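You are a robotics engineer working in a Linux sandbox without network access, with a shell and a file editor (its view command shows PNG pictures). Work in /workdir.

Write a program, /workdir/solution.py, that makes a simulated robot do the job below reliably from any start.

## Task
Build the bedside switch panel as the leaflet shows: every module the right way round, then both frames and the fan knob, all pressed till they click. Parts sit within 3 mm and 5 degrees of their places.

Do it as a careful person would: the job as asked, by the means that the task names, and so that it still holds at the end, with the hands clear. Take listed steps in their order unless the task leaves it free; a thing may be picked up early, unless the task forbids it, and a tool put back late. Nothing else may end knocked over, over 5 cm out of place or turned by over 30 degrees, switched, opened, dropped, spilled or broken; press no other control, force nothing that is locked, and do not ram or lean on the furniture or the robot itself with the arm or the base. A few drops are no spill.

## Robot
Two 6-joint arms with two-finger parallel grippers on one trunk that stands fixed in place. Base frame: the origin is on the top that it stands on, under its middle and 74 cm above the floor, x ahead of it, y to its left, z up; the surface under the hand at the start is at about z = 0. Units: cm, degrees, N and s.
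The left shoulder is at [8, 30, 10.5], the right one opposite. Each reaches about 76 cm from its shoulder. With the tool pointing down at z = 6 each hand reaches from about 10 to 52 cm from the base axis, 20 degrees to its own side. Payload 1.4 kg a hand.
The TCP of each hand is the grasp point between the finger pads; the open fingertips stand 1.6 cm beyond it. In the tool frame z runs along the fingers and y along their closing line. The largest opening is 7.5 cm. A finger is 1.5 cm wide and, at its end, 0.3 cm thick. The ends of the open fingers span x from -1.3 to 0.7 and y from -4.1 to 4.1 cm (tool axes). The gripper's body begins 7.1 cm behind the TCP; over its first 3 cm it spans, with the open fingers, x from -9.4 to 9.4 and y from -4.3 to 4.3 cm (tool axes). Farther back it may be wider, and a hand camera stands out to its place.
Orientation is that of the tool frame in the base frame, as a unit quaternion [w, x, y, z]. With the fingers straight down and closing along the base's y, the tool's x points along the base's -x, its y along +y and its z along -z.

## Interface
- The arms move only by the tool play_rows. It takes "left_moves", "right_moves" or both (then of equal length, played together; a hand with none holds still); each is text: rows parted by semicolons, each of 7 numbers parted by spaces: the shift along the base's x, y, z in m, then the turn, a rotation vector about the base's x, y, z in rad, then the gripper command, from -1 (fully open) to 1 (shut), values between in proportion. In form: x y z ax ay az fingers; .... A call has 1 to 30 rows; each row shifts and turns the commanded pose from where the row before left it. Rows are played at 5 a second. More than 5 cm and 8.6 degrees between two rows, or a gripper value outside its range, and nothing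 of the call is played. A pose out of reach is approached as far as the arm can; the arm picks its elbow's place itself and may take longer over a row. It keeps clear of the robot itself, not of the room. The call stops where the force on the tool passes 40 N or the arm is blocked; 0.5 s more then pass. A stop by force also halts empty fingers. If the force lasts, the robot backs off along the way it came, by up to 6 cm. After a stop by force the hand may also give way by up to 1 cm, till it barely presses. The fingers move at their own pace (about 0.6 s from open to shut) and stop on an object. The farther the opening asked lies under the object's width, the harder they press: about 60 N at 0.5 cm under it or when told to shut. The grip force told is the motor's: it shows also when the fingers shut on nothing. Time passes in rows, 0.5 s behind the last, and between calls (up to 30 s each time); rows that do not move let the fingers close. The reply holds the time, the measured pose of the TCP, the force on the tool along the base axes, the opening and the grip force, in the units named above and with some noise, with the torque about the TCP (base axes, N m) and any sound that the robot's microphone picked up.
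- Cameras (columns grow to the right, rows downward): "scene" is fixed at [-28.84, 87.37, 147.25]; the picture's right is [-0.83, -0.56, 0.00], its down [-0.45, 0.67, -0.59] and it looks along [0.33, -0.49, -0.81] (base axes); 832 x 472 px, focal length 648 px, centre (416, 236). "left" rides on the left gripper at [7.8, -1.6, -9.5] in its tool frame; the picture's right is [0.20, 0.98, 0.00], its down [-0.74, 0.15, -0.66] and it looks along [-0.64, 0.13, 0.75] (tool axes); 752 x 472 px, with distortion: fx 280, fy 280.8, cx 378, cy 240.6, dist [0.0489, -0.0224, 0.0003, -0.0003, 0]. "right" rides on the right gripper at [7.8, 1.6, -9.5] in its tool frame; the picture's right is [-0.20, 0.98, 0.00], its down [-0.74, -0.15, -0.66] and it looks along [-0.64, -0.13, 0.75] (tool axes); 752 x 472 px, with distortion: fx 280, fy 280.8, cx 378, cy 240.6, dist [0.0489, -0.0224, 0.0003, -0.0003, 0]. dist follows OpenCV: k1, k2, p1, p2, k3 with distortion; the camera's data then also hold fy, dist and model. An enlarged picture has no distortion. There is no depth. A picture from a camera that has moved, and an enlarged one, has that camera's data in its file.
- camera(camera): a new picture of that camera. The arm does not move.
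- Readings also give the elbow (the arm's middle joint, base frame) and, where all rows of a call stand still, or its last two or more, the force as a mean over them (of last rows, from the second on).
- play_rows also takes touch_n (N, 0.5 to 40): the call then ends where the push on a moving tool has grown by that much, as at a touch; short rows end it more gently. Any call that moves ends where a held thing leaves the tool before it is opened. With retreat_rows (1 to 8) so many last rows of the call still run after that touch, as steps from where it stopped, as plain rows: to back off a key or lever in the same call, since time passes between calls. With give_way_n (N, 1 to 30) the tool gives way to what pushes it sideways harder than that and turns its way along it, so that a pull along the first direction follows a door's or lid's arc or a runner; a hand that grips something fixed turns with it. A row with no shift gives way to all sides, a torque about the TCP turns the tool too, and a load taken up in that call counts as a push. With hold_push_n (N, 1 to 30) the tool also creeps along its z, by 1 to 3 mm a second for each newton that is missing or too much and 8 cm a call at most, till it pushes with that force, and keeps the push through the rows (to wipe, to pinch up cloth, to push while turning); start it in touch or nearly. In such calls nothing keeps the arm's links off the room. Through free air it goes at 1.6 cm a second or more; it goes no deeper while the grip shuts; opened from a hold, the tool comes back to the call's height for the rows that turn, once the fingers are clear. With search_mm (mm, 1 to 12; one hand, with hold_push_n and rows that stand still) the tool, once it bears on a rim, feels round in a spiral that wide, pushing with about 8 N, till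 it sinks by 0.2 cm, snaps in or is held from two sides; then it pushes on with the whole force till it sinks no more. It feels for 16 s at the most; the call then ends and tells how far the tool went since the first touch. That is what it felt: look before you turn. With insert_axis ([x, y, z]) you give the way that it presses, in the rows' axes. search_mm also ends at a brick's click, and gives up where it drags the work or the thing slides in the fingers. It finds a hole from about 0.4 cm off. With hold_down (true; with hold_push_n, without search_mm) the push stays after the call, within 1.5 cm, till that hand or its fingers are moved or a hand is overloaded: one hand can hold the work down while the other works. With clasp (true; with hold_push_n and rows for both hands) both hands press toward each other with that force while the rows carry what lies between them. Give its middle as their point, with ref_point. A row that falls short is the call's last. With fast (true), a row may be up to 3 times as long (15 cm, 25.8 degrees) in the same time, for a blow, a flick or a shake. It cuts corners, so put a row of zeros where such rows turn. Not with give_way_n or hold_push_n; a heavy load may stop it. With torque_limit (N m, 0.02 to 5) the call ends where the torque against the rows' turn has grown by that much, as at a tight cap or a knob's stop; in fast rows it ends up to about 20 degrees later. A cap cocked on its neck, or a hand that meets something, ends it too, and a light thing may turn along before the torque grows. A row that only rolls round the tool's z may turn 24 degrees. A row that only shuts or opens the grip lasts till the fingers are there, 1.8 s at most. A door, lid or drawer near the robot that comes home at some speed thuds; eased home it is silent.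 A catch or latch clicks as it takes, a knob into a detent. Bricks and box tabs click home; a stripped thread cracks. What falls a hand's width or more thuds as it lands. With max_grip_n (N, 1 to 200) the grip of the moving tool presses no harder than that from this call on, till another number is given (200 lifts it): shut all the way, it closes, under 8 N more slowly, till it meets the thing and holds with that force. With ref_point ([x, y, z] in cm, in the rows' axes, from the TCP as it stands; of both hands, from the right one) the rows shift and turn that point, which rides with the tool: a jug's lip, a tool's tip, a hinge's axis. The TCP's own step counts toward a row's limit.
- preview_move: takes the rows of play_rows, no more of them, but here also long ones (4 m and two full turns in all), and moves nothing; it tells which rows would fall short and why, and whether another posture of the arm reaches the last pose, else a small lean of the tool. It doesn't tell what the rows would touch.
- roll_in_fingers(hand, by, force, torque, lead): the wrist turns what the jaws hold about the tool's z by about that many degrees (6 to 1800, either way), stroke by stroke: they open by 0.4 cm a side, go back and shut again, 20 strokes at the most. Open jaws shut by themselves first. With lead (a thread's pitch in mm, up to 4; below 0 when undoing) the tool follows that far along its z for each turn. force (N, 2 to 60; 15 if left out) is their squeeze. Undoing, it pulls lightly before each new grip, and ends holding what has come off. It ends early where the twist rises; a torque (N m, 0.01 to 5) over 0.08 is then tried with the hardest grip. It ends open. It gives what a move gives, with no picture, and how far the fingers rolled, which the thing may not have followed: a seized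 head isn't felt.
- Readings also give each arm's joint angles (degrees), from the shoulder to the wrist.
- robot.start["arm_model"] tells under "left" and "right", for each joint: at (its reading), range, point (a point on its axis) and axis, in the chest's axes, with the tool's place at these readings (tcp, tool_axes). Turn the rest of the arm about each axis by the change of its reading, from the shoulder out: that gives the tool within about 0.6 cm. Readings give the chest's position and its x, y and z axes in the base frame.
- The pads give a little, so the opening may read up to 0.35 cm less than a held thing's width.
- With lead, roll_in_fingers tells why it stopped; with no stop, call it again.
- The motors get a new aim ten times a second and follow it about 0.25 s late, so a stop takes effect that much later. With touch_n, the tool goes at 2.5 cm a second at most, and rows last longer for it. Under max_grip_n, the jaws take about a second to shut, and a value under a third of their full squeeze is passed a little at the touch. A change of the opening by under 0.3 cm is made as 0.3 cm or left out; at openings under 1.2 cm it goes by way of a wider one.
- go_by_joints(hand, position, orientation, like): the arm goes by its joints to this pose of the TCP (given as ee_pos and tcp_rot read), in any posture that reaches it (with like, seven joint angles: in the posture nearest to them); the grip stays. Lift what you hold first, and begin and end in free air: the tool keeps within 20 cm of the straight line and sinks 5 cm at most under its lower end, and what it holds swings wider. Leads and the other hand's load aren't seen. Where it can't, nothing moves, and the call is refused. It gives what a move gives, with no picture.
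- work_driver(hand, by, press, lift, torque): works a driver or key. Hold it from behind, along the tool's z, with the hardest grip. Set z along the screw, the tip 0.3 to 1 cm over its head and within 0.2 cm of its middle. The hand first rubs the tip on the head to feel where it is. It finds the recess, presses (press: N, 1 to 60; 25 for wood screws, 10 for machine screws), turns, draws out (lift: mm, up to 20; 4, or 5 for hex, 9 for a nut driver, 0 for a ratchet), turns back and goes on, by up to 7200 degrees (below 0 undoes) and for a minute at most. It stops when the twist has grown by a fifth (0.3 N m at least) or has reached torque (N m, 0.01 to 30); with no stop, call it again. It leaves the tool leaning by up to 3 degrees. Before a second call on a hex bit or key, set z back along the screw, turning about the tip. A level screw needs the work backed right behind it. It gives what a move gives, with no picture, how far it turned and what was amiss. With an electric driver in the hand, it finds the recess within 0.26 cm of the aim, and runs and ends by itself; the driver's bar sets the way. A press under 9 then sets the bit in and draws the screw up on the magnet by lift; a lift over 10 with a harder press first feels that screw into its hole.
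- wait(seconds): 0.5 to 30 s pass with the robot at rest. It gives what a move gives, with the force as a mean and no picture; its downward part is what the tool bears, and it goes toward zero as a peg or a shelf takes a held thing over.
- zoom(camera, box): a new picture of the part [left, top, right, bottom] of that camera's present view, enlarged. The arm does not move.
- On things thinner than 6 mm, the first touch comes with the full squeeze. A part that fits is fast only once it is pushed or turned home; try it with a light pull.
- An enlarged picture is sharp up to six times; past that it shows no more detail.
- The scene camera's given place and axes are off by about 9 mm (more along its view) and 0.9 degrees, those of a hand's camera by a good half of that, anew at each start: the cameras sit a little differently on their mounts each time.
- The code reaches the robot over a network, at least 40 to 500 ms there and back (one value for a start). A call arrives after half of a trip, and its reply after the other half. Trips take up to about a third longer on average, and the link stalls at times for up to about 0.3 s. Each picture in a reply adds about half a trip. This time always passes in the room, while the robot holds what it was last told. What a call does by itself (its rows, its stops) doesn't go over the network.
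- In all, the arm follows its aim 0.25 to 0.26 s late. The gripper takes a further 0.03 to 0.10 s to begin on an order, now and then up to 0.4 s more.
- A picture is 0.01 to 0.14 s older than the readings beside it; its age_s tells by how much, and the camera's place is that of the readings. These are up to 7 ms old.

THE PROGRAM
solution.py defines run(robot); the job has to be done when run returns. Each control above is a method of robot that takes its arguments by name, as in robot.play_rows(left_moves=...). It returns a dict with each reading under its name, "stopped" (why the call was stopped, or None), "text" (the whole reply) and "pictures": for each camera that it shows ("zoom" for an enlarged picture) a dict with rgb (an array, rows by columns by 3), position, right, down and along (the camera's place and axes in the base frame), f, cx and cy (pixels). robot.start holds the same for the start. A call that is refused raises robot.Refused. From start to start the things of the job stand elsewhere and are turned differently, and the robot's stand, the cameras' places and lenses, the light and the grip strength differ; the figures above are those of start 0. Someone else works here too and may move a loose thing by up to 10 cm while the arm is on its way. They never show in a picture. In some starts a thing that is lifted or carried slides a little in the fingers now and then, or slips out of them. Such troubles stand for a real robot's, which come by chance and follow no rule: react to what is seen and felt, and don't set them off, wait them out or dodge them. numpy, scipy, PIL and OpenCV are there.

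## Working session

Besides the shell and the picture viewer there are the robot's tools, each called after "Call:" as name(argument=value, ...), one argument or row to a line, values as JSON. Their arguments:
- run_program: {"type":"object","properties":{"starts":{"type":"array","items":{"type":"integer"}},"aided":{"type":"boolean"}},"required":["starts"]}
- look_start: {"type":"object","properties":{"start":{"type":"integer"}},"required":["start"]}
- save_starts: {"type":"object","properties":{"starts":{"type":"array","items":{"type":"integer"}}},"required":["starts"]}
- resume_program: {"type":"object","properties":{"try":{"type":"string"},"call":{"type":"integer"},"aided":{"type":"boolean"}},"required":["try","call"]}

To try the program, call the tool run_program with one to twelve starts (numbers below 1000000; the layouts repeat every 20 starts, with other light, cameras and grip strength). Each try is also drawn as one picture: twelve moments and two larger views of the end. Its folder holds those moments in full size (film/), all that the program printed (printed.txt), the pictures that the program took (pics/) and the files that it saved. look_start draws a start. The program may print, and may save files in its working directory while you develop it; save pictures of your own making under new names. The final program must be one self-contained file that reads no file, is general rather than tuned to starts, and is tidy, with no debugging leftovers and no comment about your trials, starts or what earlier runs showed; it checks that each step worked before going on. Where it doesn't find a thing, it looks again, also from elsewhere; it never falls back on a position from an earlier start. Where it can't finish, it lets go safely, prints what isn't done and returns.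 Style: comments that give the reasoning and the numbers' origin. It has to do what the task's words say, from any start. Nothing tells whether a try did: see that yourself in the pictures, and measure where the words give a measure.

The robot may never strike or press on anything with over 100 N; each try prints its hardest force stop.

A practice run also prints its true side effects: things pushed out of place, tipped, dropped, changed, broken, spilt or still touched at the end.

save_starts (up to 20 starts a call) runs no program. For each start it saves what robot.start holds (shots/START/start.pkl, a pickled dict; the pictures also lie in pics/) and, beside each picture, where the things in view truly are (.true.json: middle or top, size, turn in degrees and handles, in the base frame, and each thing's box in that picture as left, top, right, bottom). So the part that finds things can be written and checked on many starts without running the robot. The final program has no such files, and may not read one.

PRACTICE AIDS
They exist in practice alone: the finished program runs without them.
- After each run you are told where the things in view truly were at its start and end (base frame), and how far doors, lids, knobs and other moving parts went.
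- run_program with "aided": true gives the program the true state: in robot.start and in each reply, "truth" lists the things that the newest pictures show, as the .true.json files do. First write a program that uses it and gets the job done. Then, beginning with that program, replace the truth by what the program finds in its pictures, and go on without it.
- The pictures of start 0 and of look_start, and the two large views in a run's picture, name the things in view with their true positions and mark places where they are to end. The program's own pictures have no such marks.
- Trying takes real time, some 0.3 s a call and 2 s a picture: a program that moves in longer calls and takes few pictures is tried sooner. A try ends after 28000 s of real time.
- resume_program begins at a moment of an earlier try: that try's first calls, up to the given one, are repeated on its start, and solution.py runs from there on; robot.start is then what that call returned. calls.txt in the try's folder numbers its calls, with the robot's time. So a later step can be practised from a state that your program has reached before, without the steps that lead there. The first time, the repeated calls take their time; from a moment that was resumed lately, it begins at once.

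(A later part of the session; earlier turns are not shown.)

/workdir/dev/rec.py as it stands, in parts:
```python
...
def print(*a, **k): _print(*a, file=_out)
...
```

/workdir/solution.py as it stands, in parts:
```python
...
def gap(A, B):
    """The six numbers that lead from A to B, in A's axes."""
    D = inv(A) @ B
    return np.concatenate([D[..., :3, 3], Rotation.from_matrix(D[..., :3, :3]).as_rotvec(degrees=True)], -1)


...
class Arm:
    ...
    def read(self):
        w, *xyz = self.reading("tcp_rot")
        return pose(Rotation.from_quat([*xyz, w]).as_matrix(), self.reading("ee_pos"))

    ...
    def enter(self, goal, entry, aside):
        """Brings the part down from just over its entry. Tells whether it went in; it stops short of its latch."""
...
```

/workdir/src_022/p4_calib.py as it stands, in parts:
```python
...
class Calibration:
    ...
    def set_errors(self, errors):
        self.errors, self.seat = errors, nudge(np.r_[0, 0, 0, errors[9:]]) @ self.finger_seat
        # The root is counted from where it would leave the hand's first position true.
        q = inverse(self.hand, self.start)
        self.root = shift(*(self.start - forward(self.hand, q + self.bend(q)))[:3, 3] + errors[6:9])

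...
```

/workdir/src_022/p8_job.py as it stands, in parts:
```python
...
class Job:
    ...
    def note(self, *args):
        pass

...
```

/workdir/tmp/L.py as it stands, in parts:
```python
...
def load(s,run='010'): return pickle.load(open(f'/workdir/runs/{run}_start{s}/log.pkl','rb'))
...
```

```bash
cd /workdir; sed -n 1160,1500p solution.py; cat mkfinal.sh
```

```text
        return reply

    def play(self, hand, rows, **options):
        """Plays rows in as many calls as they take. Tells why it was stopped, if it was."""
        for first in range(0, len(rows), 30):
            text = "; ".join(" ".join(f"{value:.5f}" for value in row) for row in rows[first:first + 30])
            try:
                self.reading = self.call("play_rows", **{hand + "_moves": text}, **options)
            except self.robot.Refused as refusal:  # nothing has moved, so it is dealt with like a stop
                return str(refusal)
            if self.reading["stopped"]:
                break
        return self.reading["stopped"]

    @property
    def fell_short(self):
        """Whether a row was out of reach; the robot then takes the pose that it got to as its aim."""
        return any("out of reach" in name for name in self.reading)


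class Arm:
    """One arm, moved in true poses of its tool."""

    TOUCH = 10  # N; the joints' friction alone changes the force read by up to about 8

    def __init__(self, link, hand):
        self.link, self.hand = link, hand
        self.grip, self.barred = -1.0, []
        self.aim = None  # the joints' aim while the tool bears on something
        # What it holds, that part's pose from the tool, its width, and where it was taken from.
        self.part, self.hold, self.width, self.source = None, None, None, None
        told = View(link.reading["pictures"][hand], hand, FULL_OPENING).told
        self.calibration = Calibration(hand, self.read, inv(self.read) @ told)

    def reading(self, name):
        return self.link.reading[f"{self.hand}_{name}"]

    @property
    def read(self):
        w, *xyz = self.reading("tcp_rot")
        return pose(Rotation.from_quat([*xyz, w]).as_matrix(), self.reading("ee_pos"))

    @property
    def T(self):
        return self.calibration.true(self.read)

    @property
    def opening(self):
        return self.reading("grip_width")

    @property
    def holds(self):
        """Whether the fingers are as far apart as the part is wide; the pads give up to 0.35 cm."""
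        return self.part is not None and -0.45 < self.opening - self.width < 0.3

    def set_opening(self, opening):
        """From the next rows on; 0 shuts the fingers with their whole force."""
        self.grip = 1 - 2 * min(opening, FULL_OPENING) / FULL_OPENING

    def rows(self, stops, step=4.5):
        """Rows that lead by the joints through the stops (joint angles).

        In free air they count from the reading, so what the arm trails by stays as it is.
        """
        stops = np.array([inverse(self.hand, self.read) if self.aim is None else self.aim, *stops])
        fine = np.concatenate([np.linspace(a, b, int(4 * abs(b - a).max()) + 2) for a, b in zip(stops, stops[1:])])
        distance, angle = apart(forward(self.hand, fine[:-1]), forward(self.hand, fine[1:]))
        progress = np.r_[0, np.cumsum(np.maximum(distance / step, angle / 8.0))]  # under 8.6 degrees a row
        marks = np.linspace(0, progress[-1], int(progress[-1]) + 2)
        poses = forward(self.hand, np.stack([np.interp(marks, progress, joint) for joint in fine.T], -1))
        turns = Rotation.from_matrix(poses[1:, :3, :3] @ np.swapaxes(poses[:-1, :3, :3], 1, 2)).as_rotvec()
        return [[*(way / 100), *turn, self.grip] for way, turn in zip(np.diff(poses[:, :3, 3], axis=0), turns)]

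    def still(self, count):
        return [[0.0] * 6 + [self.grip]] * count

    def play(self, rows, **options):
        self.aim = None
        return self.link.play(self.hand, rows, **options)

    def line(self, *goals, step=2.5):
        """Rows for straight lines through true poses."""
        stops = []
        for A, B in zip((self.T, *goals), goals):
            way = gap(A, B)
            stops += [A @ nudge(way * part) for part in np.linspace(0, 1, int(np.linalg.norm(way[:3])) + 2)[1:]]
        return self.rows(np.clip(self.calibration.joints(np.array(stops)), LOWEST, HIGHEST), step)

    def route(self, goal, ground):
        """Stops that lead to a true pose, the shoulder or the elbow lifting the hand over things on its way."""
        ends = self.calibration.joints(np.array([self.T, goal]))
        opening = max(self.opening, FULL_OPENING * (1 - self.grip) / 2)
        lifts = [(0, 0), (3, 0), (6, 0), (0, 8), (10, 0), (16, 0), (0, 18), (14, 14)]
        best = np.inf, None
        for pair in sorted(itertools.product(lifts, repeat=2), key=np.sum):
            lifted = np.clip(ends - np.pad(pair, ((0, 0), (1, 3))), LOWEST, HIGHEST)
            q = np.r_[np.linspace(*lifted, 30), np.linspace(ends, lifted, 4)[1:3].reshape(-1, 6)]
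            T = self.calibration.true(forward(self.hand, q))
            room = np.minimum(ground.room_for_hand(self.hand, T, opening), room_from_robot(self.hand, q) + 0.5)
            if self.part:
                room = np.minimum(room, ground.room(apply(T @ self.hold, self.part.shape.points), 1))
            lack = np.square(np.maximum(0.5 - room, 0)).sum()  # the arm cuts corners by about 0.5 cm
            best = min(best, (lack, [*lifted, ends[1]]), key=lambda option: option[0])
            if lack == 0:
                break
        return np.clip(best[1], LOWEST, HIGHEST)

    def travel(self, goal, ground):
        """Goes to a true pose. Tells whether it got there."""
        for _ in range(2):
            before = inverse(self.hand, self.read)
            stops = self.route(goal, ground)
            if self.play(self.rows(stops)):
                # It goes back a little of the way that it came, so as not to start from against something.
                here = inverse(self.hand, self.read)
                back = (before if abs(here - before).max() < abs(stops[0] - before).max() + 1 else stops[0]) - here
                self.play(self.rows([here + back * min(1, 12 / (abs(back).max() + 1e-6))]))
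                break
            distance, angle = apart(self.read, forward(self.hand, stops[-1]))
            if distance < 0.8 and angle < 4:
                return True
            if self.link.fell_short:  # at the edge of a zone round the robot, the way out is ahead and up
                self.play(self.line(shift(2, 0, 1) @ self.T))
        if self.holds or not self.part:  # a part that slips out stops the call too
            self.bar(goal)
        return False

    def bar(self, T):
        """Notes a true pose that did not work out, so that the next plan tries another."""
        self.barred.append(self.calibration.rough_joints(T))

    def rise(self, height, pause=0):
        """Goes straight up, after some rows for the fingers. An aim that lay too deep takes a second go."""
        goal = shift(z=height) @ self.T
        self.play(self.still(pause) + self.line(goal))
        for _ in range(2):
            if goal[Z, 3] - self.T[Z, 3] > 0.6:
                self.play(self.line(goal))

    def lower(self, goal, within):
        """Feels its way down till it is that near a true pose, and rests without pressing. Gives the height left."""
        beyond = 0.0
        for _ in range(4):
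            before = self.T[Z, 3]
            stopped = self.play(self.line(goal, step=0.5), touch_n=self.TOUCH)
            left = self.T[Z, 3] - goal[Z, 3]
            beyond = 0.0 if stopped or self.link.fell_short else beyond + left
            # Friction may pass for a touch or hold the arm back; what halts it twice at one height is real.
            if left < within or before - self.T[Z, 3] < 0.15:
                break
        if min(left, beyond) > 0.4:  # it bears on something, too lightly for a stop
            self.play([[0, 0, (beyond - 0.2) / 500, 0, 0, 0, self.grip]] * 5)
        return left

    def downward(self):
        """Straight down, in the axes that the robot takes for true."""
        return self.read[:3, :3] @ self.T[:3, :3].T @ -UP

    def bear(self, goal, force=0.0):
        """Aims at a true pose where it may meet something, to press down on it with that force.

        The joints are springs, so a force is set by how far each joint's aim lies off. Aimed like that the
        tool stays straight; simply aimed deeper it would tip and slide.
        """
        q = self.calibration.joints(goal)
        q += give(self.hand, q, force * self.downward())
        if not self.play(self.rows([q], 0.6)):  # a stop eases off by itself
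            self.aim = q

    def enter(self, goal, entry, aside):
        """Brings the part down from just over its entry. Tells whether it went in; it stops short of its latch."""
        def height():
            return self.T[Z, 3] - goal[Z, 3]

        self.bear(shift(z=entry - 1.1) @ goal)
        if height() > entry - 0.45 and self.holds:  # on the rim: the robot feels round for the hole
            self.play(self.still(5), hold_push_n=10, search_mm=4, insert_axis=self.downward().tolist())
        if height() > entry - 0.45 or not self.holds:
            return False
        # Caps stand closer together than their bodies fit the slots, so a cap keeps to the free side.
        # A module's clips take up to 6 N to pass the rim; its latch begins 0.7 cm over the seat.
        for bias, force in ((0.15, 0), (0.15, 3), (0.35, 5)):
            if height() > 0.9:
                self.bear(shift(*(bias * aside + 0.35 * UP)) @ goal, force)
        return height() < 0.66 * entry and self.holds  # a third of the way in, it stays upright by itself

    def press(self, goal):
        """Presses on a part's top ever harder till a latch takes; they do at 9 to 24 N."""
        snaps = self.link.snaps
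        for force in (0, 15, 23, 31):
            self.bear(goal, force)
            if self.link.snaps > snaps or self.aim is None or self.T[Z, 3] < goal[Z, 3] - 0.8:
                break

    def look(self):
        """The whole picture of the hand's camera, as it comes."""
        return View(self.link.call("camera", camera=self.hand)["pictures"][self.hand], self.hand, self.opening)

    def look_at(self, points):
        """A calibrated picture, enlarged as far as keeps the points in it."""
        wide = View(self.link.robot.start["pictures"][self.hand], self.hand, self.opening)
        wide.T = self.T @ self.calibration.seat
        pixels, full = wide.project(points), np.array(wide.rgb.shape[1::-1])
        low, high = np.clip([pixels.min(0), pixels.max(0)], 0, full)
        size = full * np.clip(((high - low) / full).max(), 0.3, 1.0)
        corner = np.clip((low + high - size) / 2, 0, full - size)
        frame = [int(value) for value in (*corner, *(corner + size))]
        picture = self.link.call("zoom", camera=self.hand, box=frame)["pictures"]["zoom"]
        return self.calibration.prepare(View(picture, self.hand, self.opening))


# ---------------------------------------------------------------- choosing grasps
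# Modules may lie on their sides, and neither hand reaches every slot or turns every way. So a
# part may have to be put down and taken anew on its way; the planner finds the cheapest such chain.

PLAY = 1.1  # how much wider than a part the fingers open round it
HOVER = 4.3  # from here a module's foot clears its neighbours' caps by a centimetre


class Grasps:
    """Ways to hold a shape: poses of the tool in its axes, with their widths and costs.

    `last` marks those with which the part can be put in: by its ends, as the row has no room beside it.
    """

    def __init__(self, entries):
        self.poses, self.width, self.cost, self.last = map(np.array, zip(*entries))


def closing_lines(shape):
    """Lines along which the fingers can close on a shape: a pose whose y is that line, and the width there.

    The first list has those by which a part is put in, the second those for one that lies awkwardly.
    """
    width, length, _ = np.ptp(shape.corners, axis=0)
    crosswise = spin(Z, 90)
    if shape is KNOB:
        return [(shift(z=-0.8) @ spin(Z, yaw), 2 * KNOB_RADIUS) for yaw in range(0, 180, 15)], []
    if shape is FRAME:
        middle, (end, bar) = shift(z=-0.2), np.subtract(FRAME_OUTER, FRAME_INNER) / 2
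        return [(middle, length)], [line for side in (1, -1) for line in (
            (middle @ shift(side * width / 3), length), (middle @ shift(y=side * (length - bar) / 2), bar),
            (middle @ shift(side * (width - end) / 2) @ crosswise, end))]
    cap, body = shift(z=-0.5), shift(z=-2.3)
    awkward = [(cap @ crosswise, width), (body, BODY_LENGTH), (body @ crosswise, np.ptp(shape.boxes[1, :, X]))]
    face_to_foot = shift(z=-MODULE_HEIGHT / 2) @ spin(X, 90), MODULE_HEIGHT
    return [(cap, length)], awkward + [face_to_foot] * (shape is not REGULATOR)


def grasps_of(shape, all_ways):
    """Grasps at every lean round a shape's closing lines; only with `all_ways` also round the awkward ones."""
    plain, awkward = closing_lines(shape)
    if not all_ways:  # a square module is taken by its sides as easily as by its ends
        awkward = awkward[:shape in (SOCKET, REGULATOR)]
    lines = [(*line, 0.0) for line in plain] + [(*line, 0.3) for line in awkward]
    entries = []
    for (line, across, cost), lean, flip in itertools.product(lines, np.arange(-180, 180, 5.0), (0, 180)):
        # From above the pads end short of a cap's lower edge, clear of the panel; from the side they go deeper.
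        past = 0.25 + 0.35 * np.sin(np.radians(lean)) ** 2 if abs(lean) <= 130 else 0.15
        grasp = line @ spin(Y, 180 - lean) @ spin(Z, flip) @ shift(z=past - TIP)
        # Fingers on a module's body must not reach over its cap, which is wider.
        if line[Z, 3] > -2 or apply(grasp, FINGER_OUTLINE[2:7] * [1, 0, 1])[:, Z].max() < -CAP_HEIGHT - 0.25:
            # With its camera high the hand sees only a part's face, too little to measure where its foot is.
            entries.append((grasp, across, cost, cost == 0 and abs(lean) <= 45 and grasp[Z, X] < 0.35))
    return Grasps(entries)


def pokes_of(shape):
    """Ways to press on a shape's top with the fingertips, in the form of grasps.

    They go on a frame's two long bars, beside the regulator's shaft, and else shut on the middle.
    """
    opening = {FRAME: 5.15, REGULATOR: 2.6}.get(shape, 0.0)
    yaws = (0, 180) if shape is FRAME else range(0, 360, 15)
    # The tips are 1.2 cm wide, and a leaning hand presses with their lower edge.
    poses = [tool_pose((0, 0, 0), yaw, lean) @ shift(-0.6 * np.clip(lean / 10, -1, 1), 0, -TIP)
             for yaw in yaws for lean in range(-40, 46, 5)]
    return Grasps([(T, opening, 0, True) for T in poses])


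def grasp_costs(arm, ground, places, grasps, spare, tight=False):
    """What it costs to hold a part at each place with each grasp; endless where the arm can't.

    `spare` is how many degrees every joint must have left. With `tight` the margins may be used up, and
    the closing line may slope by over 45 degrees, as it has to on a part that stands on a corner.
    """
    costs = np.full((len(places), len(grasps.poses)), np.inf)
    sink = places[:, Z] @ grasps.poses[:, :, Z].T
    slope = places[:, Z] @ grasps.poses[:, :, Y].T
    away = np.hypot(*(places[:, :2, 3] - arm_root(arm.hand)[:2]).T)[:, None]
    i, j = np.nonzero((sink < -0.5) & (abs(slope) < 0.55 + 0.2 * tight) & (away > 8) & (away < 64))
    T = places[i] @ grasps.poses[j]
    q = arm.calibration.rough_joints(T)
    reached = leeway(q) > spare
    i, j, T, q = (part[reached] for part in (i, j, T, q))
    both = np.array([q, arm.calibration.rough_joints(shift(z=HOVER) @ T)])
    left = (leeway(both) + [[0], [1 + 3 * tight]]).min(0)
    for barred in arm.barred:
        left[(abs(both - barred).max(-1) < 7).any(0)] = 0
    room, free = np.full((2, len(T)), -9.0)
    for width in np.unique(grasps.width):
        index = np.flatnonzero((grasps.width[j] == width) & (left > spare))
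        for chunk in np.array_split(index, len(index) // 3000 + 1):
            room[chunk] = ground.room_for_hand(arm.hand, T[chunk], width + PLAY) + 0.3 * tight
            chunk = chunk[room[chunk] > 0]
            free[chunk] = room_from_robot(arm.hand, both[:, chunk]).min(0)
    # The robot keeps clear of itself in any case, so its zones can safely be tried.
    room = np.minimum(room, free + 2.5 * tight)
    lean = np.degrees(np.arccos(np.minimum(-sink[i, j], 1)))
    cost = grasps.cost[j] + (lean / 60) ** 2 + 0.5 * np.exp(-left / 4) + 0.4 * np.exp(-np.maximum(room, 0) / 0.3)
    cost += (np.maximum(away[i, 0] - 45, 0) / 14) ** 2  # stretched far out, the arm is up to 0.7 cm off
    cost += np.maximum(-free, 0)
    costs[i, j] = np.where(room > 0, cost, np.inf)
    return costs


def free_spots(ground, shape):
    """Spots on the table and the boards, some 5 cm apart, with level room for a shape; a frame, for its width."""
    disc = ground.disc(min(np.linalg.norm((shape.corners - shape.middle)[:, :2], axis=1).max(), 3.2) + 0.7)
    flat = (cv2.dilate(ground.heights, disc) == cv2.erode(ground.heights, disc)) & (ground.heights < BOARD_TOP + 0.05)
    openness = ndimage.distance_transform_edt(ground.heights < BOARD_TOP + 0.05) * flat
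    x, y = np.indices(Ground.SIZE) * Ground.CELL + Ground.CORNER[:, None, None]
    openness[(x < 5) | (abs(y) > 42)] = 0  # stay well in from the table's edges
    spots = []
    while openness.max() > 0:
        best = np.unravel_index(openness.argmax(), Ground.SIZE)
        spots.append((x[best], y[best], ground.heights[best]))
        openness[np.hypot(x - x[best], y - y[best]) < 4] = 0
    return np.array(spots).reshape(-1, 3)


def free_places(ground, part, as_it_lies=False):
    """Poses in which a part can be put down: upright, or on its side if it has to be turned over.

    One that can't be righted from where it is caught may also be put down as it lies, to topple.
    """
    turns = [np.eye(4)]
    if part.T[Z, Z] < 0.5 and part.shape is not FRAME:
        turns += [spin(Y, side * (90 if part.shape is KNOB else LYING)) for side in (1, -1)]
    if as_it_lies and part.T[Z, Z] < 0.98:
        turns.append(pose(part.T[:3, :3], 0))
#!/bin/bash
# final build: the sources without the dev notes
cd /workdir; cat src/p[1-8]*.py | python3 -c "
import sys,re
s=sys.stdin.read()
s=s.replace('    def note(self, *args):\n        pass\n\n','')
s=re.sub(r'(?m)^ *(self\.note\(|calibrate\.info ).*\n','',s)
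sys.stdout.write(s)" > ${1:-solution.py} && python3 -m py_compile ${1:-solution.py} && awk 'length>120 {print FILENAME": "FNR": "length}' ${1:-solution.py}; grep -n "note(" ${1:-solution.py}; wc -l ${1:-solution.py}
```

```bash
cd /workdir; grep -n -B2 -A3 "entered = " src/p*.py; grep -n "find_seat" src/p*.py; grep -n -A2 "self.set_errors(self.errors)" src/p*.py
python3 - <<'EOF'
import ast,re,collections
s=open('/workdir/solution.py').read(); t=ast.parse(s)
loads=collections.Counter()
for n in ast.walk(t):
    if isinstance(n,ast.Name) and isinstance(n.ctx,ast.Load): loads[n.id]+=1
    if isinstance(n,ast.Attribute) and isinstance(n.ctx,ast.Load): loads[n.attr]+=1
for n in ast.walk(t):
    if isinstance(n,(ast.FunctionDef,ast.ClassDef)) and not loads[n.name] and not n.name.startswith('__'): print('unused def',n.name)
    if isinstance(n,ast.Attribute) and isinstance(n.ctx,ast.Store) and not loads[n.attr]: print('unused attr',n.attr,n.lineno)
for n in t.body:
    if isinstance(n,ast.Assign):
        for m in ast.walk(n):
            if isinstance(m,ast.Name) and isinstance(m.ctx,ast.Store) and not loads[m.id]: print('unused const',m.id)
for f in ast.walk(t):
    if isinstance(f,ast.FunctionDef):
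        l={n.id for n in ast.walk(f) if isinstance(n,ast.Name) and isinstance(n.ctx,ast.Load)}
        st={n.id for n in ast.walk(f) if isinstance(n,ast.Name) and isinstance(n.ctx,ast.Store)}|{a.arg for a in f.args.args}
        for v in st-l-{'_','self'}: print('unused local',f.name,v)
        for a,b in zip(f.body,f.body[1:]):
            if isinstance(a,ast.Assign) and isinstance(b,ast.Return) and isinstance(b.value,ast.Name) and isinstance(a.targets[0],ast.Name) and a.targets[0].id==b.value.id: print('temp return',f.name)
# functions whose value is never used
used=collections.Counter(); bare=collections.Counter()
for n in ast.walk(t):
    if isinstance(n,ast.Expr) and isinstance(n.value,ast.Call): bare[getattr(n.value.func,'attr',getattr(n.value.func,'id',None))]+=1
for f in ast.walk(t):
    if isinstance(f,ast.FunctionDef) and any(isinstance(r,ast.Return) and r.value for r in ast.walk(f)) and bare[f.name]==loads[f.name]>0: print('value unused',f.name)
EOF
```

```text
src/p8_job.py-306-            if over < 1 and np.hypot(*gap(place, arm.T @ arm.hold)[:2]) < 0.06:
src/p8_job.py-307-                break
src/p8_job.py:308:        entered = arm.enter(goal, entry, aside)
src/p8_job.py-309-        self.note("off", gap(place, arm.T @ arm.hold))
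src/p8_job.py-310-        return entered
src/p8_job.py-311-
src/p4_calib.py:26:    def find_seat(self, views):
src/p4_calib.py:176:        calibration.find_seat(mine)
src/p4_calib.py:36:        self.set_errors(self.errors)
src/p4_calib.py-37-        return found.score
src/p4_calib.py-38-
unused const _
temp return guide_in
value unused read_mark
value unused find_seat
value unused find_in_hand
```

```bash
cd /workdir; python3 - <<'EOF'
import glob,os,json,numpy as np
for d,n in [('022_start40',224),('022_start43',305),('022_start51',66),('023_start52',173)]:
    rows=[l.split() for l in open(f'runs/{d}/calls.txt') if l.strip()]
    zooms=[int(x[0]) for x in rows if x[3]=='zoom']
    fs=sorted(glob.glob(f'runs/{d}/pics/*zoom.json'),key=lambda f:int(os.path.basename(f).split('_')[0]))
    k=sum(z<n for z in zooms)
    a,b=(json.load(open(fs[j])) for j in (k-1,k))
    print(d,'camera moved by',np.round(np.subtract(b['position'],a['position']),1),'times',[r[1] for r in rows[zooms[k-1]-1:n]])
EOF
```

```text
022_start40 camera moved by [ -3.9 -14.2   0.8] times ['465.2', '466.7', '469.3', '471.4', '472.8', '475.5', '477.1', '479.6', '483.2', '483.7']
022_start43 camera moved by [ 1.1 -2.7  0.5] times ['477.4', '478.2', '480.1', '481.3', '482.2', '484.3', '485.4', '487.4', '491.7', '491.7']
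022_start51 camera moved by [-6.3 -4.3 -0. ] times ['102.6', '103.5', '105.5', '107.0', '109.0', '110.3', '110.7']
023_start52 camera moved by [-3.7  2.2 -0.2] times ['291.4', '292.5', '294.6', '296.4', '297.6', '299.7', '301.8', '301.9']
```

```bash
cd /workdir; python3 - <<'EOF'
def sub(p,a,b):
    s=open(p).read(); assert s.count(a)==1,(p,a); open(p,'w').write(s.replace(a,b))
sub('src/p8_job.py','''        entered = arm.enter(goal, entry, aside)
        self.note("off", gap(place, arm.T @ arm.hold))
        return entered
''','''        return arm.enter(goal, entry, aside)
''')
sub('src/p4_calib.py','''        self.set_errors(self.errors)
        return found.score
''','''        self.set_errors(self.errors)
''')
EOF
./mkfinal.sh; diff final_022.py solution.py; cp solution.py final_024.py; cp -r src src_024
```

```text
1993 solution.py
604d603
<         return found.score
1859,1860c1858
<         entered = arm.enter(goal, entry, aside)
<         return entered
---
>         return arm.enter(goal, entry, aside)
```

Call:
run_program(
  starts=[7300,18423,52906,90147,131569,204871,377753,460215,588836,673177,741958,912339],
)

```text
start 7300: the program ran to its end; ended at 1068 s after 548 calls; force stops 0; side effects: none; picture: runs/024_start7300/film.png
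truly, at the start (base frame, cm): switch panel middle [32.8, 4.7, 2.1], turned -94.0 degrees; lamp switch middle [30.0, -31.3, 1.8], turned -161.0 degrees; lamp switch middle [33.1, 36.7, 1.8], turned -60.0 degrees; fan regulator middle [33.9, -22.6, 3.0], turned -90.0 degrees; privacy switch middle [25.0, 26.1, 1.8], turned -163.0 degrees; lamp switch middle [27.2, 21.6, 2.5], turned -90.0 degrees; charger module middle [25.8, 40.1, 1.7], turned 98.0 degrees; service switch middle [28.2, -22.4, 1.8], turned -73.0 degrees; blank module middle [34.1, 22.2, 1.8], turned -26.0 degrees; lamp switch middle [37.0, -12.1, 1.8], turned -159.0 degrees; socket module middle [34.5, 29.6, 2.5], turned -148.0 degrees; cover frame middle [44.7, 28.6, 2.1], turned -90.0 degrees; cover frame middle [43.4, -20.6, 2.1], turned -90.0 degrees; fan knob middle [27.8, -13.9, 1.7], turned 12.0 degrees; parts board middle [36.2, 28.6, 0.8], turned -90.0 degrees; parts board middle [34.9, -20.6, 0.8], turned -90.0 degrees
truly, at the end (base frame, cm): switch panel middle [32.8, 4.7, 2.1], turned -94.0 degrees; lamp switch middle [36.7, -1.1, 3.7], turned -94.0 degrees; lamp switch middle [37.6, 10.0, 3.7], turned -94.0 degrees; fan regulator middle [37.1, 4.4, 4.2], turned -94.0 degrees; privacy switch middle [36.9, 1.1, 3.7], turned -94.0 degrees; lamp switch middle [37.4, 7.7, 3.7], turned -94.0 degrees; charger module middle [29.0, 10.6, 3.7], turned -94.0 degrees; service switch middle [28.8, 8.4, 3.7], turned -94.0 degrees; blank module middle [28.7, 6.2, 3.7], turned 86.0 degrees; lamp switch middle [28.5, 3.9, 3.7], turned -94.0 degrees; socket module middle [28.2, 0.6, 3.7], turned -94.0 degrees; cover frame middle [37.1, 4.4, 4.5], turned -94.0 degrees; cover frame middle [28.5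, 5.0, 4.5], turned -94.0 degrees; fan knob middle [37.1, 4.4, 6.2], turned -97.0 degrees; parts board middle [36.4, 28.5, 0.8], turned -90.0 degrees; parts board middle [34.9, -20.6, 0.8], turned -90.0 degrees
All modules, both frames and the knob clicked in.

start 18423: the program ran to its end; ended at 838 s after 457 calls; force stops 0; side effects: none; picture: runs/024_start18423/film.png
truly, at the start (base frame, cm): switch panel middle [26.0, -6.8, 2.1], turned 179.0 degrees; lamp switch middle [23.5, -38.0, 1.8], turned 107.0 degrees; lamp switch middle [34.9, 25.2, 2.5], turned -90.0 degrees; fan regulator middle [33.9, -32.5, 3.0], turned -90.0 degrees; privacy switch middle [24.6, 20.6, 1.8], turned -41.0 degrees; lamp switch middle [21.9, 11.7, 1.6], turned -171.0 degrees; charger module middle [25.1, 26.5, 1.8], turned -72.0 degrees; service switch middle [25.9, -32.8, 1.8], turned -19.0 degrees; blank module middle [34.9, 10.7, 2.5], turned -90.0 degrees; lamp switch middle [31.2, -23.4, 1.8], turned -171.0 degrees; socket module middle [32.9, 19.6, 2.5], turned -101.0 degrees; cover frame middle [44.4, 18.2, 2.1], turned -90.0 degrees; cover frame middle [43.4, -30.5, 2.1], turned -90.0 degrees; parts board middle [34.9, -30.5, 0.8], turned -90.0 degrees; parts board middle [35.9, 18.2, 0.8], turned -90.0 degrees; leaflet middle [61.7, 0.5, 13.3], turned -93.0 degrees
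truly, at the end (base frame, cm): switch panel middle [26.0, -6.8, 2.1], turned 179.0 degrees; lamp switch middle [31.4, -11.3, 3.7], turned 179.0 degrees; lamp switch middle [29.2, -11.2, 3.7], turned 179.0 degrees; fan regulator middle [25.9, -11.1, 4.2], turned 179.0 degrees; privacy switch middle [22.5, -11.1, 3.7], turned 179.0 degrees; lamp switch middle [20.3, -11.0, 3.7], turned 179.0 degrees; charger module middle [31.6, -2.6, 3.7], turned 179.0 degrees; service switch middle [29.4, -2.5, 3.7], turned 179.0 degrees; blank module middle [27.2, -2.6, 3.7], turned -1.0 degrees; lamp switch middle [24.9, -2.5, 3.7], turned 179.0 degrees; socket module middle [21.6, -2.4, 3.7], turned 178.0 degrees; cover frame middle [25.9, -11.1, 4.5], turned -1.0 degrees; cover frame middle [26.1, -2.5, 4.5], turned 179.0 degrees; fan knob middle [25.9, -11.1, 6.2], turned 14.0 degrees; parts board middle [34.9, -30.5, 0.8], turned -90.0 degrees; parts board middle [35.9, 18.2, 0.8], turned -90.0 degrees
All modules, both frames and the knob clicked in.

start 52906: the program ran to its end; ended at 634 s after 388 calls; force stops 1, the hardest at 40 N; side effects: none; picture: runs/024_start52906/film.png
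truly, at the start (base frame, cm): switch panel middle [27.8, -0.9, 2.1], turned -97.0 degrees; lamp switch middle [23.8, -32.7, 1.8], turned -174.0 degrees; lamp switch middle [33.9, 30.5, 2.5], turned -90.0 degrees; fan regulator middle [33.0, -34.7, 3.0], turned -161.0 degrees; privacy switch middle [25.9, 23.5, 2.5], turned -90.0 degrees; lamp switch middle [25.9, 16.5, 2.5], turned -90.0 degrees; charger module middle [24.5, 32.1, 1.8], turned -136.0 degrees; service switch middle [26.1, -25.7, 2.5], turned -92.0 degrees; blank module middle [33.9, 16.0, 2.5], turned -90.0 degrees; lamp switch middle [37.8, -17.0, 1.8], turned -167.0 degrees; socket module middle [33.9, 23.2, 2.5], turned -90.0 degrees; cover frame middle [43.4, 23.5, 2.1], turned -90.0 degrees; cover frame middle [43.6, -26.2, 2.1], turned -92.0 degrees; fan knob middle [22.9, -21.3, 1.7], turned -64.0 degrees; parts board middle [35.1, -25.9, 0.8], turned -92.0 degrees; parts board middle [34.9, 23.5, 0.8], turned -90.0 degrees
truly, at the end (base frame, cm): switch panel middle [27.8, -0.9, 2.1], turned -97.0 degrees; lamp switch middle [31.4, -7.0, 3.7], turned -97.0 degrees; lamp switch middle [32.7, 4.1, 3.7], turned -97.0 degrees; fan regulator middle [32.1, -1.5, 4.2], turned -97.0 degrees; privacy switch middle [31.7, -4.8, 3.7], turned -97.0 degrees; lamp switch middle [32.5, 1.8, 3.7], turned -97.0 degrees; charger module middle [24.2, 5.1, 3.7], turned -97.0 degrees; service switch middle [23.9, 2.9, 3.7], turned -97.0 degrees; blank module middle [23.6, 0.7, 3.7], turned -97.0 degrees; lamp switch middle [23.4, -1.5, 3.7], turned -97.0 degrees; socket module middle [23.0, -4.8, 3.7], turned -97.0 degrees; cover frame middle [32.1, -1.5, 4.5], turned -97.0 degrees; cover frame middle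 [23.5, -0.4, 4.5], turned 83.0 degrees; fan knob middle [32.1, -1.5, 6.2], turned -68.0 degrees; parts board middle [35.1, -25.9, 0.8], turned -92.0 degrees; parts board middle [34.9, 23.5, 0.8], turned -90.0 degrees
All modules, both frames and the knob clicked in.

start 90147: the program ran to its end; ended at 681 s after 433 calls; force stops 0; side effects: none; picture: runs/024_start90147/film.png
truly, at the start (base frame, cm): switch panel middle [31.6, -5.5, 2.1], turned -93.0 degrees; lamp switch middle [26.7, -40.7, 2.5], turned -86.0 degrees; lamp switch middle [34.6, 27.5, 1.8], turned 51.0 degrees; fan regulator middle [33.3, -40.7, 3.0], turned -102.0 degrees; lamp switch middle [25.0, 12.7, 1.8], turned 127.0 degrees; charger module middle [24.5, 28.6, 1.8], turned 51.0 degrees; service switch middle [23.6, -33.4, 1.8], turned -141.0 degrees; blank module middle [33.9, 11.0, 2.5], turned -90.0 degrees; lamp switch middle [38.2, -29.1, 1.8], turned -4.0 degrees; socket module middle [33.9, 18.2, 2.5], turned -90.0 degrees; cover frame middle [43.4, 18.5, 2.1], turned -90.0 degrees; cover frame middle [43.7, -32.6, 2.1], turned -86.0 degrees; fan knob middle [22.9, -22.2, 1.5], turned 42.0 degrees; parts board middle [35.2, -33.1, 0.8], turned -86.0 degrees; parts board middle [34.9, 18.5, 0.8], turned -90.0 degrees; leaflet middle [61.7, -4.2, 13.3], turned -89.0 degrees
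truly, at the end (base frame, cm): switch panel middle [31.6, -5.5, 2.1], turned -93.0 degrees; lamp switch middle [36.1, -2.4, 3.7], turned -93.0 degrees; lamp switch middle [35.6, -11.2, 3.7], turned -93.0 degrees; fan regulator middle [35.9, -5.7, 4.2], turned -93.0 degrees; privacy switch middle [35.8, -9.0, 3.7], turned -93.0 degrees; lamp switch middle [27.3, -6.4, 3.7], turned -93.0 degrees; charger module middle [27.6, 0.3, 3.7], turned -93.0 degrees; service switch middle [27.5, -1.9, 3.7], turned -93.0 degrees; blank module middle [27.4, -4.2, 3.7], turned -93.0 degrees; lamp switch middle [36.2, -0.1, 3.7], turned -93.0 degrees; socket module middle [27.1, -9.7, 3.7], turned -93.0 degrees; cover frame middle [35.9, -5.7, 4.5], turned -93.0 degrees; cover frame middle [27.3, -5.3, 4.5], turned -92.0 degrees; fan knob middle [35.9, -5.7, 6.2], turned 39.0 degrees; parts board middle [35.3, -33.1, 0.8], turned -86.0 degrees; parts board middle [34.9, 18.5, 0.8], turned -90.0 degrees
All modules, both frames and the knob clicked in.

start 131569: the program ran to its end; ended at 737 s after 470 calls; force stops 0; side effects: none; picture: runs/024_start131569/film.png
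truly, at the start (base frame, cm): switch panel middle [29.4, 8.6, 2.1], turned -90.0 degrees; lamp switch middle [25.5, -24.2, 1.8], turned -150.0 degrees; lamp switch middle [30.8, 39.9, 1.8], turned -112.0 degrees; fan regulator middle [33.0, -24.3, 3.0], turned 161.0 degrees; privacy switch middle [26.4, 33.4, 2.5], turned -88.0 degrees; lamp switch middle [21.1, 27.7, 1.5], turned -168.0 degrees; charger module middle [23.7, 39.0, 1.8], turned -29.0 degrees; service switch middle [26.2, -17.3, 1.8], turned 62.0 degrees; blank module middle [37.7, 25.4, 1.8], turned -70.0 degrees; lamp switch middle [34.3, -8.8, 2.5], turned -95.0 degrees; socket module middle [34.4, 33.3, 2.5], turned -88.0 degrees; cover frame middle [43.9, 33.8, 2.1], turned -88.0 degrees; cover frame middle [43.2, -16.6, 2.1], turned -95.0 degrees; fan knob middle [26.4, -8.1, 1.7], turned -95.0 degrees; parts board middle [35.4, 33.6, 0.8], turned -88.0 degrees; parts board middle [34.7, -15.9, 0.8], turned -95.0 degrees
truly, at the end (base frame, cm): switch panel middle [29.5, 9.2, 2.1], turned -88.0 degrees; lamp switch middle [34.0, 3.9, 3.7], turned -88.0 degrees; lamp switch middle [33.6, 15.0, 3.7], turned -88.0 degrees; fan regulator middle [33.8, 9.4, 4.2], turned -88.0 degrees; privacy switch middle [33.9, 6.1, 3.7], turned -88.0 degrees; lamp switch middle [25.2, 8.0, 3.7], turned -89.0 degrees; charger module middle [25.0, 14.6, 3.7], turned -88.0 degrees; service switch middle [25.0, 12.4, 3.7], turned -88.0 degrees; blank module middle [25.1, 10.2, 3.7], turned 92.0 degrees; lamp switch middle [33.6, 12.7, 3.7], turned -88.0 degrees; socket module middle [25.4, 4.7, 3.7], turned -88.0 degrees; cover frame middle [33.8, 9.4, 4.5], turned -88.0 degrees; cover frame middle [25.2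, 9.1, 4.5], turned -88.0 degrees; fan knob middle [33.8, 9.4, 6.2], turned -81.0 degrees; parts board middle [35.4, 33.6, 0.8], turned -89.0 degrees; parts board middle [34.9, -15.9, 0.8], turned -95.0 degrees
All modules, both frames and the knob clicked in.

start 204871: the program ran to its end; ended at 631 s after 423 calls; force stops 1, the hardest at 40 N; side effects: none; picture: runs/024_start204871/film.png
truly, at the start (base frame, cm): switch panel middle [32.3, -6.4, 2.1], turned -91.0 degrees; lamp switch middle [19.0, -38.2, 1.8], turned 176.0 degrees; fan regulator middle [29.1, -33.8, 3.0], turned 71.0 degrees; privacy switch middle [20.8, 18.2, 2.5], turned -94.0 degrees; lamp switch middle [20.2, 11.2, 2.5], turned -94.0 degrees; charger module middle [20.0, 22.8, 1.8], turned -68.0 degrees; service switch middle [23.9, -33.0, 1.8], turned 5.0 degrees; blank module middle [28.2, 10.1, 2.5], turned -94.0 degrees; lamp switch middle [28.9, -23.5, 2.5], turned -90.0 degrees; socket module middle [29.6, 17.1, 2.5], turned -4.0 degrees; cover frame middle [38.2, 16.9, 2.1], turned -94.0 degrees; cover frame middle [38.4, -30.5, 2.1], turned -90.0 degrees; fan knob middle [17.8, -21.4, 1.7], turned 139.0 degrees; parts board middle [29.9, -30.5, 0.8], turned -90.0 degrees; parts board middle [29.7, 17.5, 0.8], turned -94.0 degrees; leaflet middle [58.1, -12.0, 13.3], turned -90.0 degrees
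truly, at the end (base frame, cm): switch panel middle [32.3, -6.4, 2.1], turned -91.0 degrees; lamp switch middle [28.0, -7.4, 3.7], turned -92.0 degrees; lamp switch middle [36.5, -12.1, 3.7], turned -91.0 degrees; fan regulator middle [36.6, -6.5, 4.2], turned -92.0 degrees; privacy switch middle [36.5, -9.8, 3.7], turned -92.0 degrees; lamp switch middle [36.8, -1.0, 3.7], turned -91.0 degrees; charger module middle [28.2, -0.7, 3.7], turned -91.0 degrees; service switch middle [28.1, -3.0, 3.7], turned -91.0 degrees; blank module middle [28.0, -5.2, 3.7], turned -91.0 degrees; lamp switch middle [36.7, -3.2, 3.7], turned -91.0 degrees; socket module middle [27.9, -10.7, 3.7], turned -91.0 degrees; cover frame middle [36.6, -6.5, 4.5], turned -91.0 degrees; cover frame middle [28.0, -6.3, 4.5], turned -91.0 degrees; fan knob middle [36.6, -6.5, 6.2], turned -178.0 degrees; parts board middle [29.9, -30.5, 0.8], turned -90.0 degrees; parts board middle [29.8, 17.5, 0.8], turned -94.0 degrees
All modules, both frames and the knob clicked in.

start 377753: the program ran to its end; ended at 750 s after 494 calls; force stops 0; side effects: none; picture: runs/024_start377753/film.png
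truly, at the start (base frame, cm): switch panel middle [23.1, -5.7, 2.1], turned 173.0 degrees; lamp switch middle [16.3, -37.9, 2.5], turned -89.0 degrees; fan regulator middle [24.4, -39.7, 3.0], turned 27.0 degrees; privacy switch middle [15.4, 17.1, 1.8], turned 106.0 degrees; lamp switch middle [18.1, 9.9, 1.8], turned -74.0 degrees; service switch middle [16.1, -30.9, 2.5], turned -89.0 degrees; blank module middle [24.8, 10.6, 2.5], turned -90.0 degrees; lamp switch middle [27.3, -25.8, 1.8], turned -13.0 degrees; socket module middle [24.8, 17.8, 2.5], turned -90.0 degrees; cover frame middle [34.3, 18.1, 2.1], turned -90.0 degrees; cover frame middle [33.6, -30.5, 2.1], turned -89.0 degrees; fan knob middle [13.1, -23.8, 1.7], turned -149.0 degrees; parts board middle [25.1, -30.7, 0.8], turned -89.0 degrees; parts board middle [25.8, 18.1, 0.8], turned -90.0 degrees; leaflet middle [50.4, -8.1, 13.3], turned -89.0 degrees
truly, at the end (base frame, cm): switch panel middle [23.1, -5.7, 2.1], turned 173.0 degrees; lamp switch middle [28.0, -10.7, 3.7], turned 173.0 degrees; lamp switch middle [25.8, -10.5, 3.7], turned 173.0 degrees; fan regulator middle [22.5, -10.0, 4.2], turned 173.0 degrees; privacy switch middle [19.2, -9.6, 3.7], turned 173.0 degrees; lamp switch middle [22.5, -1.3, 3.7], turned 173.0 degrees; charger module middle [29.1, -2.2, 3.7], turned 173.0 degrees; service switch middle [26.9, -1.8, 3.7], turned 173.0 degrees; blank module middle [24.7, -1.6, 3.7], turned -7.0 degrees; lamp switch middle [17.0, -9.3, 3.7], turned 173.0 degrees; socket module middle [19.2, -0.9, 3.7], turned 173.0 degrees; cover frame middle [22.5, -10.0, 4.5], turned -7.0 degrees; cover frame middle [23.6, -1.5, 4.5], turned 173.0 degrees; fan knob middle [22.5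, -10.0, 6.2], turned 144.0 degrees; parts board middle [25.1, -30.7, 0.8], turned -89.0 degrees; parts board middle [25.9, 18.1, 0.8], turned -90.0 degrees
All modules, both frames and the knob clicked in.

start 460215: the program ran to its end; ended at 874 s after 464 calls; force stops 0; side effects: none; picture: runs/024_start460215/film.png
truly, at the start (base frame, cm): switch panel middle [24.9, -10.0, 2.1], turned -92.0 degrees; lamp switch middle [22.4, -45.7, 1.8], turned -47.0 degrees; lamp switch middle [29.2, 22.2, 1.8], turned -11.0 degrees; fan regulator middle [29.3, -40.2, 3.0], turned -69.0 degrees; lamp switch middle [18.4, 5.9, 1.8], turned 73.0 degrees; charger module middle [20.9, 20.5, 2.5], turned -90.0 degrees; service switch middle [19.8, -35.1, 1.8], turned 115.0 degrees; lamp switch middle [30.4, -32.7, 1.8], turned -140.0 degrees; socket module middle [28.9, 13.2, 2.5], turned -90.0 degrees; cover frame middle [38.4, 13.5, 2.1], turned -90.0 degrees; cover frame middle [39.1, -35.7, 2.1], turned -89.0 degrees; fan knob middle [18.7, -25.6, 1.7], turned 43.0 degrees; parts board middle [30.6, -35.8, 0.8], turned -89.0 degrees; parts board middle [29.9, 13.5, 0.8], turned -90.0 degrees; leaflet middle [57.9, -12.7, 13.3], turned -90.0 degrees
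truly, at the end (base frame, cm): switch panel middle [24.9, -10.0, 2.1], turned -92.0 degrees; lamp switch middle [20.6, -11.0, 3.7], turned -93.0 degrees; lamp switch middle [29.3, -6.9, 3.7], turned -93.0 degrees; fan regulator middle [29.2, -10.2, 4.2], turned -93.0 degrees; privacy switch middle [29.1, -13.6, 3.7], turned -92.0 degrees; lamp switch middle [29.4, -4.7, 3.7], turned -92.0 degrees; service switch middle [20.7, -6.5, 3.7], turned -92.0 degrees; blank module middle [20.7, -8.8, 3.7], turned -92.0 degrees; lamp switch middle [29.0, -15.8, 3.7], turned -92.0 degrees; socket module middle [20.4, -14.3, 3.7], turned -93.0 degrees; cover frame middle [29.2, -10.2, 4.5], turned -92.0 degrees; cover frame middle [20.6, -9.9, 4.5], turned -92.0 degrees; fan knob middle [29.2, -10.2, 6.2], turned -157.0 degrees; parts board middle [30.7, -35.8, 0.8], turned -89.0 degrees; parts board middle [30.0, 13.5, 0.8], turned -90.0 degrees; leaflet middle [57.9, -12.7, 13.3], turned -90.0 degrees
All modules, both frames and the knob clicked in.

start 588836: the program ran to its end; ended at 725 s after 378 calls; force stops 0; side effects: none; picture: runs/024_start588836/film.png
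truly, at the start (base frame, cm): switch panel middle [33.9, 4.9, 2.1], turned -94.0 degrees; lamp switch middle [25.6, -28.9, 2.5], turned -98.0 degrees; lamp switch middle [33.9, 35.5, 2.5], turned -90.0 degrees; fan regulator middle [34.0, -26.1, 3.0], turned -112.0 degrees; privacy switch middle [25.9, 28.5, 2.5], turned -90.0 degrees; lamp switch middle [25.9, 21.5, 2.5], turned -90.0 degrees; charger module middle [28.3, 35.9, 1.8], turned 173.0 degrees; service switch middle [27.8, -24.5, 1.8], turned 66.0 degrees; blank module middle [33.9, 21.0, 2.5], turned -90.0 degrees; lamp switch middle [35.4, -16.1, 2.5], turned -98.0 degrees; socket module middle [33.9, 28.2, 2.5], turned -90.0 degrees; cover frame middle [43.4, 28.5, 2.1], turned -90.0 degrees; cover frame middle [43.9, -24.3, 2.1], turned -98.0 degrees; fan knob middle [21.6, -9.1, 0.9], turned 64.0 degrees; parts board middle [34.9, 28.5, 0.8], turned -90.0 degrees; parts board middle [35.5, -23.2, 0.8], turned -98.0 degrees
truly, at the end (base frame, cm): switch panel middle [33.9, 4.9, 2.1], turned -94.0 degrees; lamp switch middle [29.6, 4.1, 3.7], turned -94.0 degrees; lamp switch middle [38.6, 10.2, 3.7], turned -94.0 degrees; fan regulator middle [38.2, 4.6, 4.2], turned -94.0 degrees; privacy switch middle [37.9, 1.3, 3.7], turned -94.0 degrees; lamp switch middle [38.4, 8.0, 3.7], turned -94.0 degrees; charger module middle [30.0, 10.8, 3.7], turned -94.0 degrees; service switch middle [29.9, 8.6, 3.7], turned -94.0 degrees; blank module middle [29.7, 6.4, 3.7], turned -94.0 degrees; lamp switch middle [37.9, -0.9, 3.7], turned -94.0 degrees; socket module middle [29.3, 0.8, 3.7], turned -94.0 degrees; cover frame middle [38.2, 4.6, 4.5], turned 86.0 degrees; cover frame middle [29.6, 5.2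, 4.5], turned -94.0 degrees; fan knob middle [38.2, 4.6, 6.2], turned 92.0 degrees; parts board middle [34.9, 28.5, 0.8], turned -90.0 degrees; parts board middle [35.5, -23.2, 0.8], turned -98.0 degrees
All modules, both frames and the knob clicked in.

start 673177: the program ran to its end; ended at 754 s after 470 calls; force stops 0; side effects: none; picture: runs/024_start673177/film.png
truly, at the start (base frame, cm): switch panel middle [27.9, -1.4, 2.1], turned -91.0 degrees; lamp switch middle [25.8, -31.7, 2.5], turned -92.0 degrees; lamp switch middle [33.8, 32.3, 2.5], turned -83.0 degrees; fan regulator middle [33.5, -25.4, 3.0], turned -5.0 degrees; privacy switch middle [24.3, 26.2, 1.8], turned -61.0 degrees; lamp switch middle [22.3, 15.5, 1.5], turned -158.0 degrees; charger module middle [27.5, 34.2, 1.8], turned 41.0 degrees; service switch middle [24.4, -24.4, 1.8], turned 50.0 degrees; blank module middle [40.4, 14.0, 1.5], turned -78.0 degrees; lamp switch middle [32.9, -18.2, 1.8], turned -150.0 degrees; socket module middle [32.3, 26.0, 2.5], turned 121.0 degrees; cover frame middle [44.0, 26.4, 2.1], turned -83.0 degrees; cover frame middle [43.5, -25.4, 2.1], turned -92.0 degrees; fan knob middle [26.3, -17.7, 1.7], turned -92.0 degrees; parts board middle [35.5, 25.5, 0.8], turned -83.0 degrees; parts board middle [35.0, -25.0, 0.8], turned -92.0 degrees
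truly, at the end (base frame, cm): switch panel middle [27.9, -1.4, 2.1], turned -91.0 degrees; lamp switch middle [32.3, 4.1, 3.7], turned -91.0 degrees; lamp switch middle [32.3, 1.9, 3.7], turned -91.0 degrees; fan regulator middle [32.2, -1.5, 4.2], turned -91.0 degrees; privacy switch middle [32.2, -4.8, 3.7], turned -91.0 degrees; lamp switch middle [32.1, -7.0, 3.7], turned -91.0 degrees; charger module middle [23.7, 4.2, 3.7], turned -91.0 degrees; service switch middle [23.6, 2.0, 3.7], turned -91.0 degrees; blank module middle [23.7, -0.2, 3.7], turned 89.0 degrees; lamp switch middle [23.6, -2.5, 3.7], turned -91.0 degrees; socket module middle [23.6, -5.8, 3.7], turned -91.0 degrees; cover frame middle [32.2, -1.5, 4.5], turned -91.0 degrees; cover frame middle [23.6, -1.4, 4.5], turned 89.0 degrees; fan knob middle [32.2, -1.5, 6.2], turned 98.0 degrees; parts board middle [35.0, -25.0, 0.8], turned -92.0 degrees; parts board middle [35.5, 25.5, 0.8], turned -83.0 degrees
All modules, both frames and the knob clicked in.

start 741958: the program ran to its end; ended at 699 s after 454 calls; force stops 0; side effects: none; picture: runs/024_start741958/film.png
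truly, at the start (base frame, cm): switch panel middle [33.3, 3.2, 2.1], turned -89.0 degrees; lamp switch middle [23.2, -28.1, 1.8], turned 166.0 degrees; lamp switch middle [33.5, 38.7, 1.8], turned -125.0 degrees; fan regulator middle [34.2, -23.4, 3.0], turned -93.0 degrees; privacy switch middle [26.4, 28.0, 1.8], turned 3.0 degrees; charger module middle [25.0, 38.6, 1.8], turned 155.0 degrees; service switch middle [26.3, -20.9, 2.5], turned -93.0 degrees; blank module middle [37.1, 22.9, 1.8], turned -163.0 degrees; lamp switch middle [36.4, -16.4, 1.8], turned 41.0 degrees; socket module middle [31.9, 30.0, 2.5], turned 122.0 degrees; cover frame middle [43.8, 30.6, 2.1], turned -85.0 degrees; cover frame middle [43.8, -22.0, 2.1], turned -93.0 degrees; fan knob middle [29.2, -12.9, 1.7], turned -125.0 degrees; parts board middle [35.4, 29.9, 0.8], turned -85.0 degrees; parts board middle [35.3, -21.5, 0.8], turned -93.0 degrees; leaflet middle [62.1, 3.8, 13.3], turned -89.0 degrees
truly, at the end (base frame, cm): switch panel middle [33.3, 3.2, 2.1], turned -89.0 degrees; lamp switch middle [37.6, 8.9, 3.7], turned -89.0 degrees; lamp switch middle [29.1, 2.0, 3.7], turned -89.0 degrees; fan regulator middle [37.6, 3.3, 4.2], turned -89.0 degrees; privacy switch middle [37.7, 0.0, 3.7], turned -89.0 degrees; lamp switch middle [37.6, 6.6, 3.7], turned -89.0 degrees; charger module middle [29.0, 8.7, 3.7], turned -89.0 degrees; service switch middle [29.0, 6.5, 3.7], turned -89.0 degrees; blank module middle [29.0, 4.3, 3.7], turned 90.0 degrees; lamp switch middle [37.7, -2.2, 3.7], turned -89.0 degrees; socket module middle [29.1, -1.3, 3.7], turned -90.0 degrees; cover frame middle [37.6, 3.3, 4.5], turned -89.0 degrees; cover frame middle [29.0, 3.2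, 4.5], turned -89.0 degrees; fan knob middle [37.6, 3.3, 6.2], turned -106.0 degrees; parts board middle [35.8, 30.1, 0.8], turned -84.0 degrees; parts board middle [35.3, -21.5, 0.8], turned -93.0 degrees
All modules, both frames and the knob clicked in.

start 912339: the program ran to its end; ended at 957 s after 510 calls; force stops 1, the hardest at 40 N; side effects: none; picture: runs/024_start912339/film.png
truly, at the start (base frame, cm): switch panel middle [31.3, -1.1, 2.1], turned -86.0 degrees; lamp switch middle [25.9, -32.5, 2.5], turned -90.0 degrees; lamp switch middle [33.4, 34.0, 1.8], turned -9.0 degrees; fan regulator middle [32.8, -26.8, 3.0], turned -75.0 degrees; privacy switch middle [23.9, 24.1, 1.8], turned -89.0 degrees; lamp switch middle [26.6, 16.9, 2.5], turned -89.0 degrees; charger module middle [23.9, 34.3, 1.8], turned 113.0 degrees; service switch middle [25.9, -25.5, 2.5], turned -90.0 degrees; blank module middle [36.8, 15.8, 1.8], turned -76.0 degrees; lamp switch middle [36.8, -19.5, 1.8], turned -159.0 degrees; socket module middle [33.6, 25.6, 2.5], turned 148.0 degrees; cover frame middle [44.0, 24.2, 2.1], turned -89.0 degrees; cover frame middle [43.4, -25.5, 2.1], turned -90.0 degrees; fan knob middle [25.9, -18.5, 1.7], turned -90.0 degrees; parts board middle [35.5, 24.1, 0.8], turned -89.0 degrees; parts board middle [34.9, -25.5, 0.8], turned -90.0 degrees
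truly, at the end (base frame, cm): switch panel middle [31.3, -1.1, 2.1], turned -86.0 degrees; lamp switch middle [35.1, 4.7, 3.7], turned -85.0 degrees; lamp switch middle [36.0, -6.3, 3.7], turned -86.0 degrees; fan regulator middle [35.6, -0.8, 4.2], turned -85.0 degrees; privacy switch middle [35.9, -4.1, 3.7], turned -85.0 degrees; lamp switch middle [35.4, 2.5, 3.7], turned -85.0 degrees; charger module middle [26.6, 4.1, 3.7], turned -86.0 degrees; service switch middle [26.7, 1.8, 3.7], turned -85.0 degrees; blank module middle [27.0, -0.4, 3.7], turned 95.0 degrees; socket module middle [27.3, -5.9, 3.7], turned -86.0 degrees; cover frame middle [35.6, -0.8, 4.5], turned -85.0 degrees; cover frame middle [27.0, -1.5, 4.5], turned 95.0 degrees; fan knob middle [35.6, -0.8, 6.2], turned -117.0 degrees; parts board middle [34.9, -25.5, 0.8], turned -90.0 degrees; parts board middle [35.8, 24.2, 0.8], turned -89.0 degrees
All modules, both frames and the knob clicked in.
```

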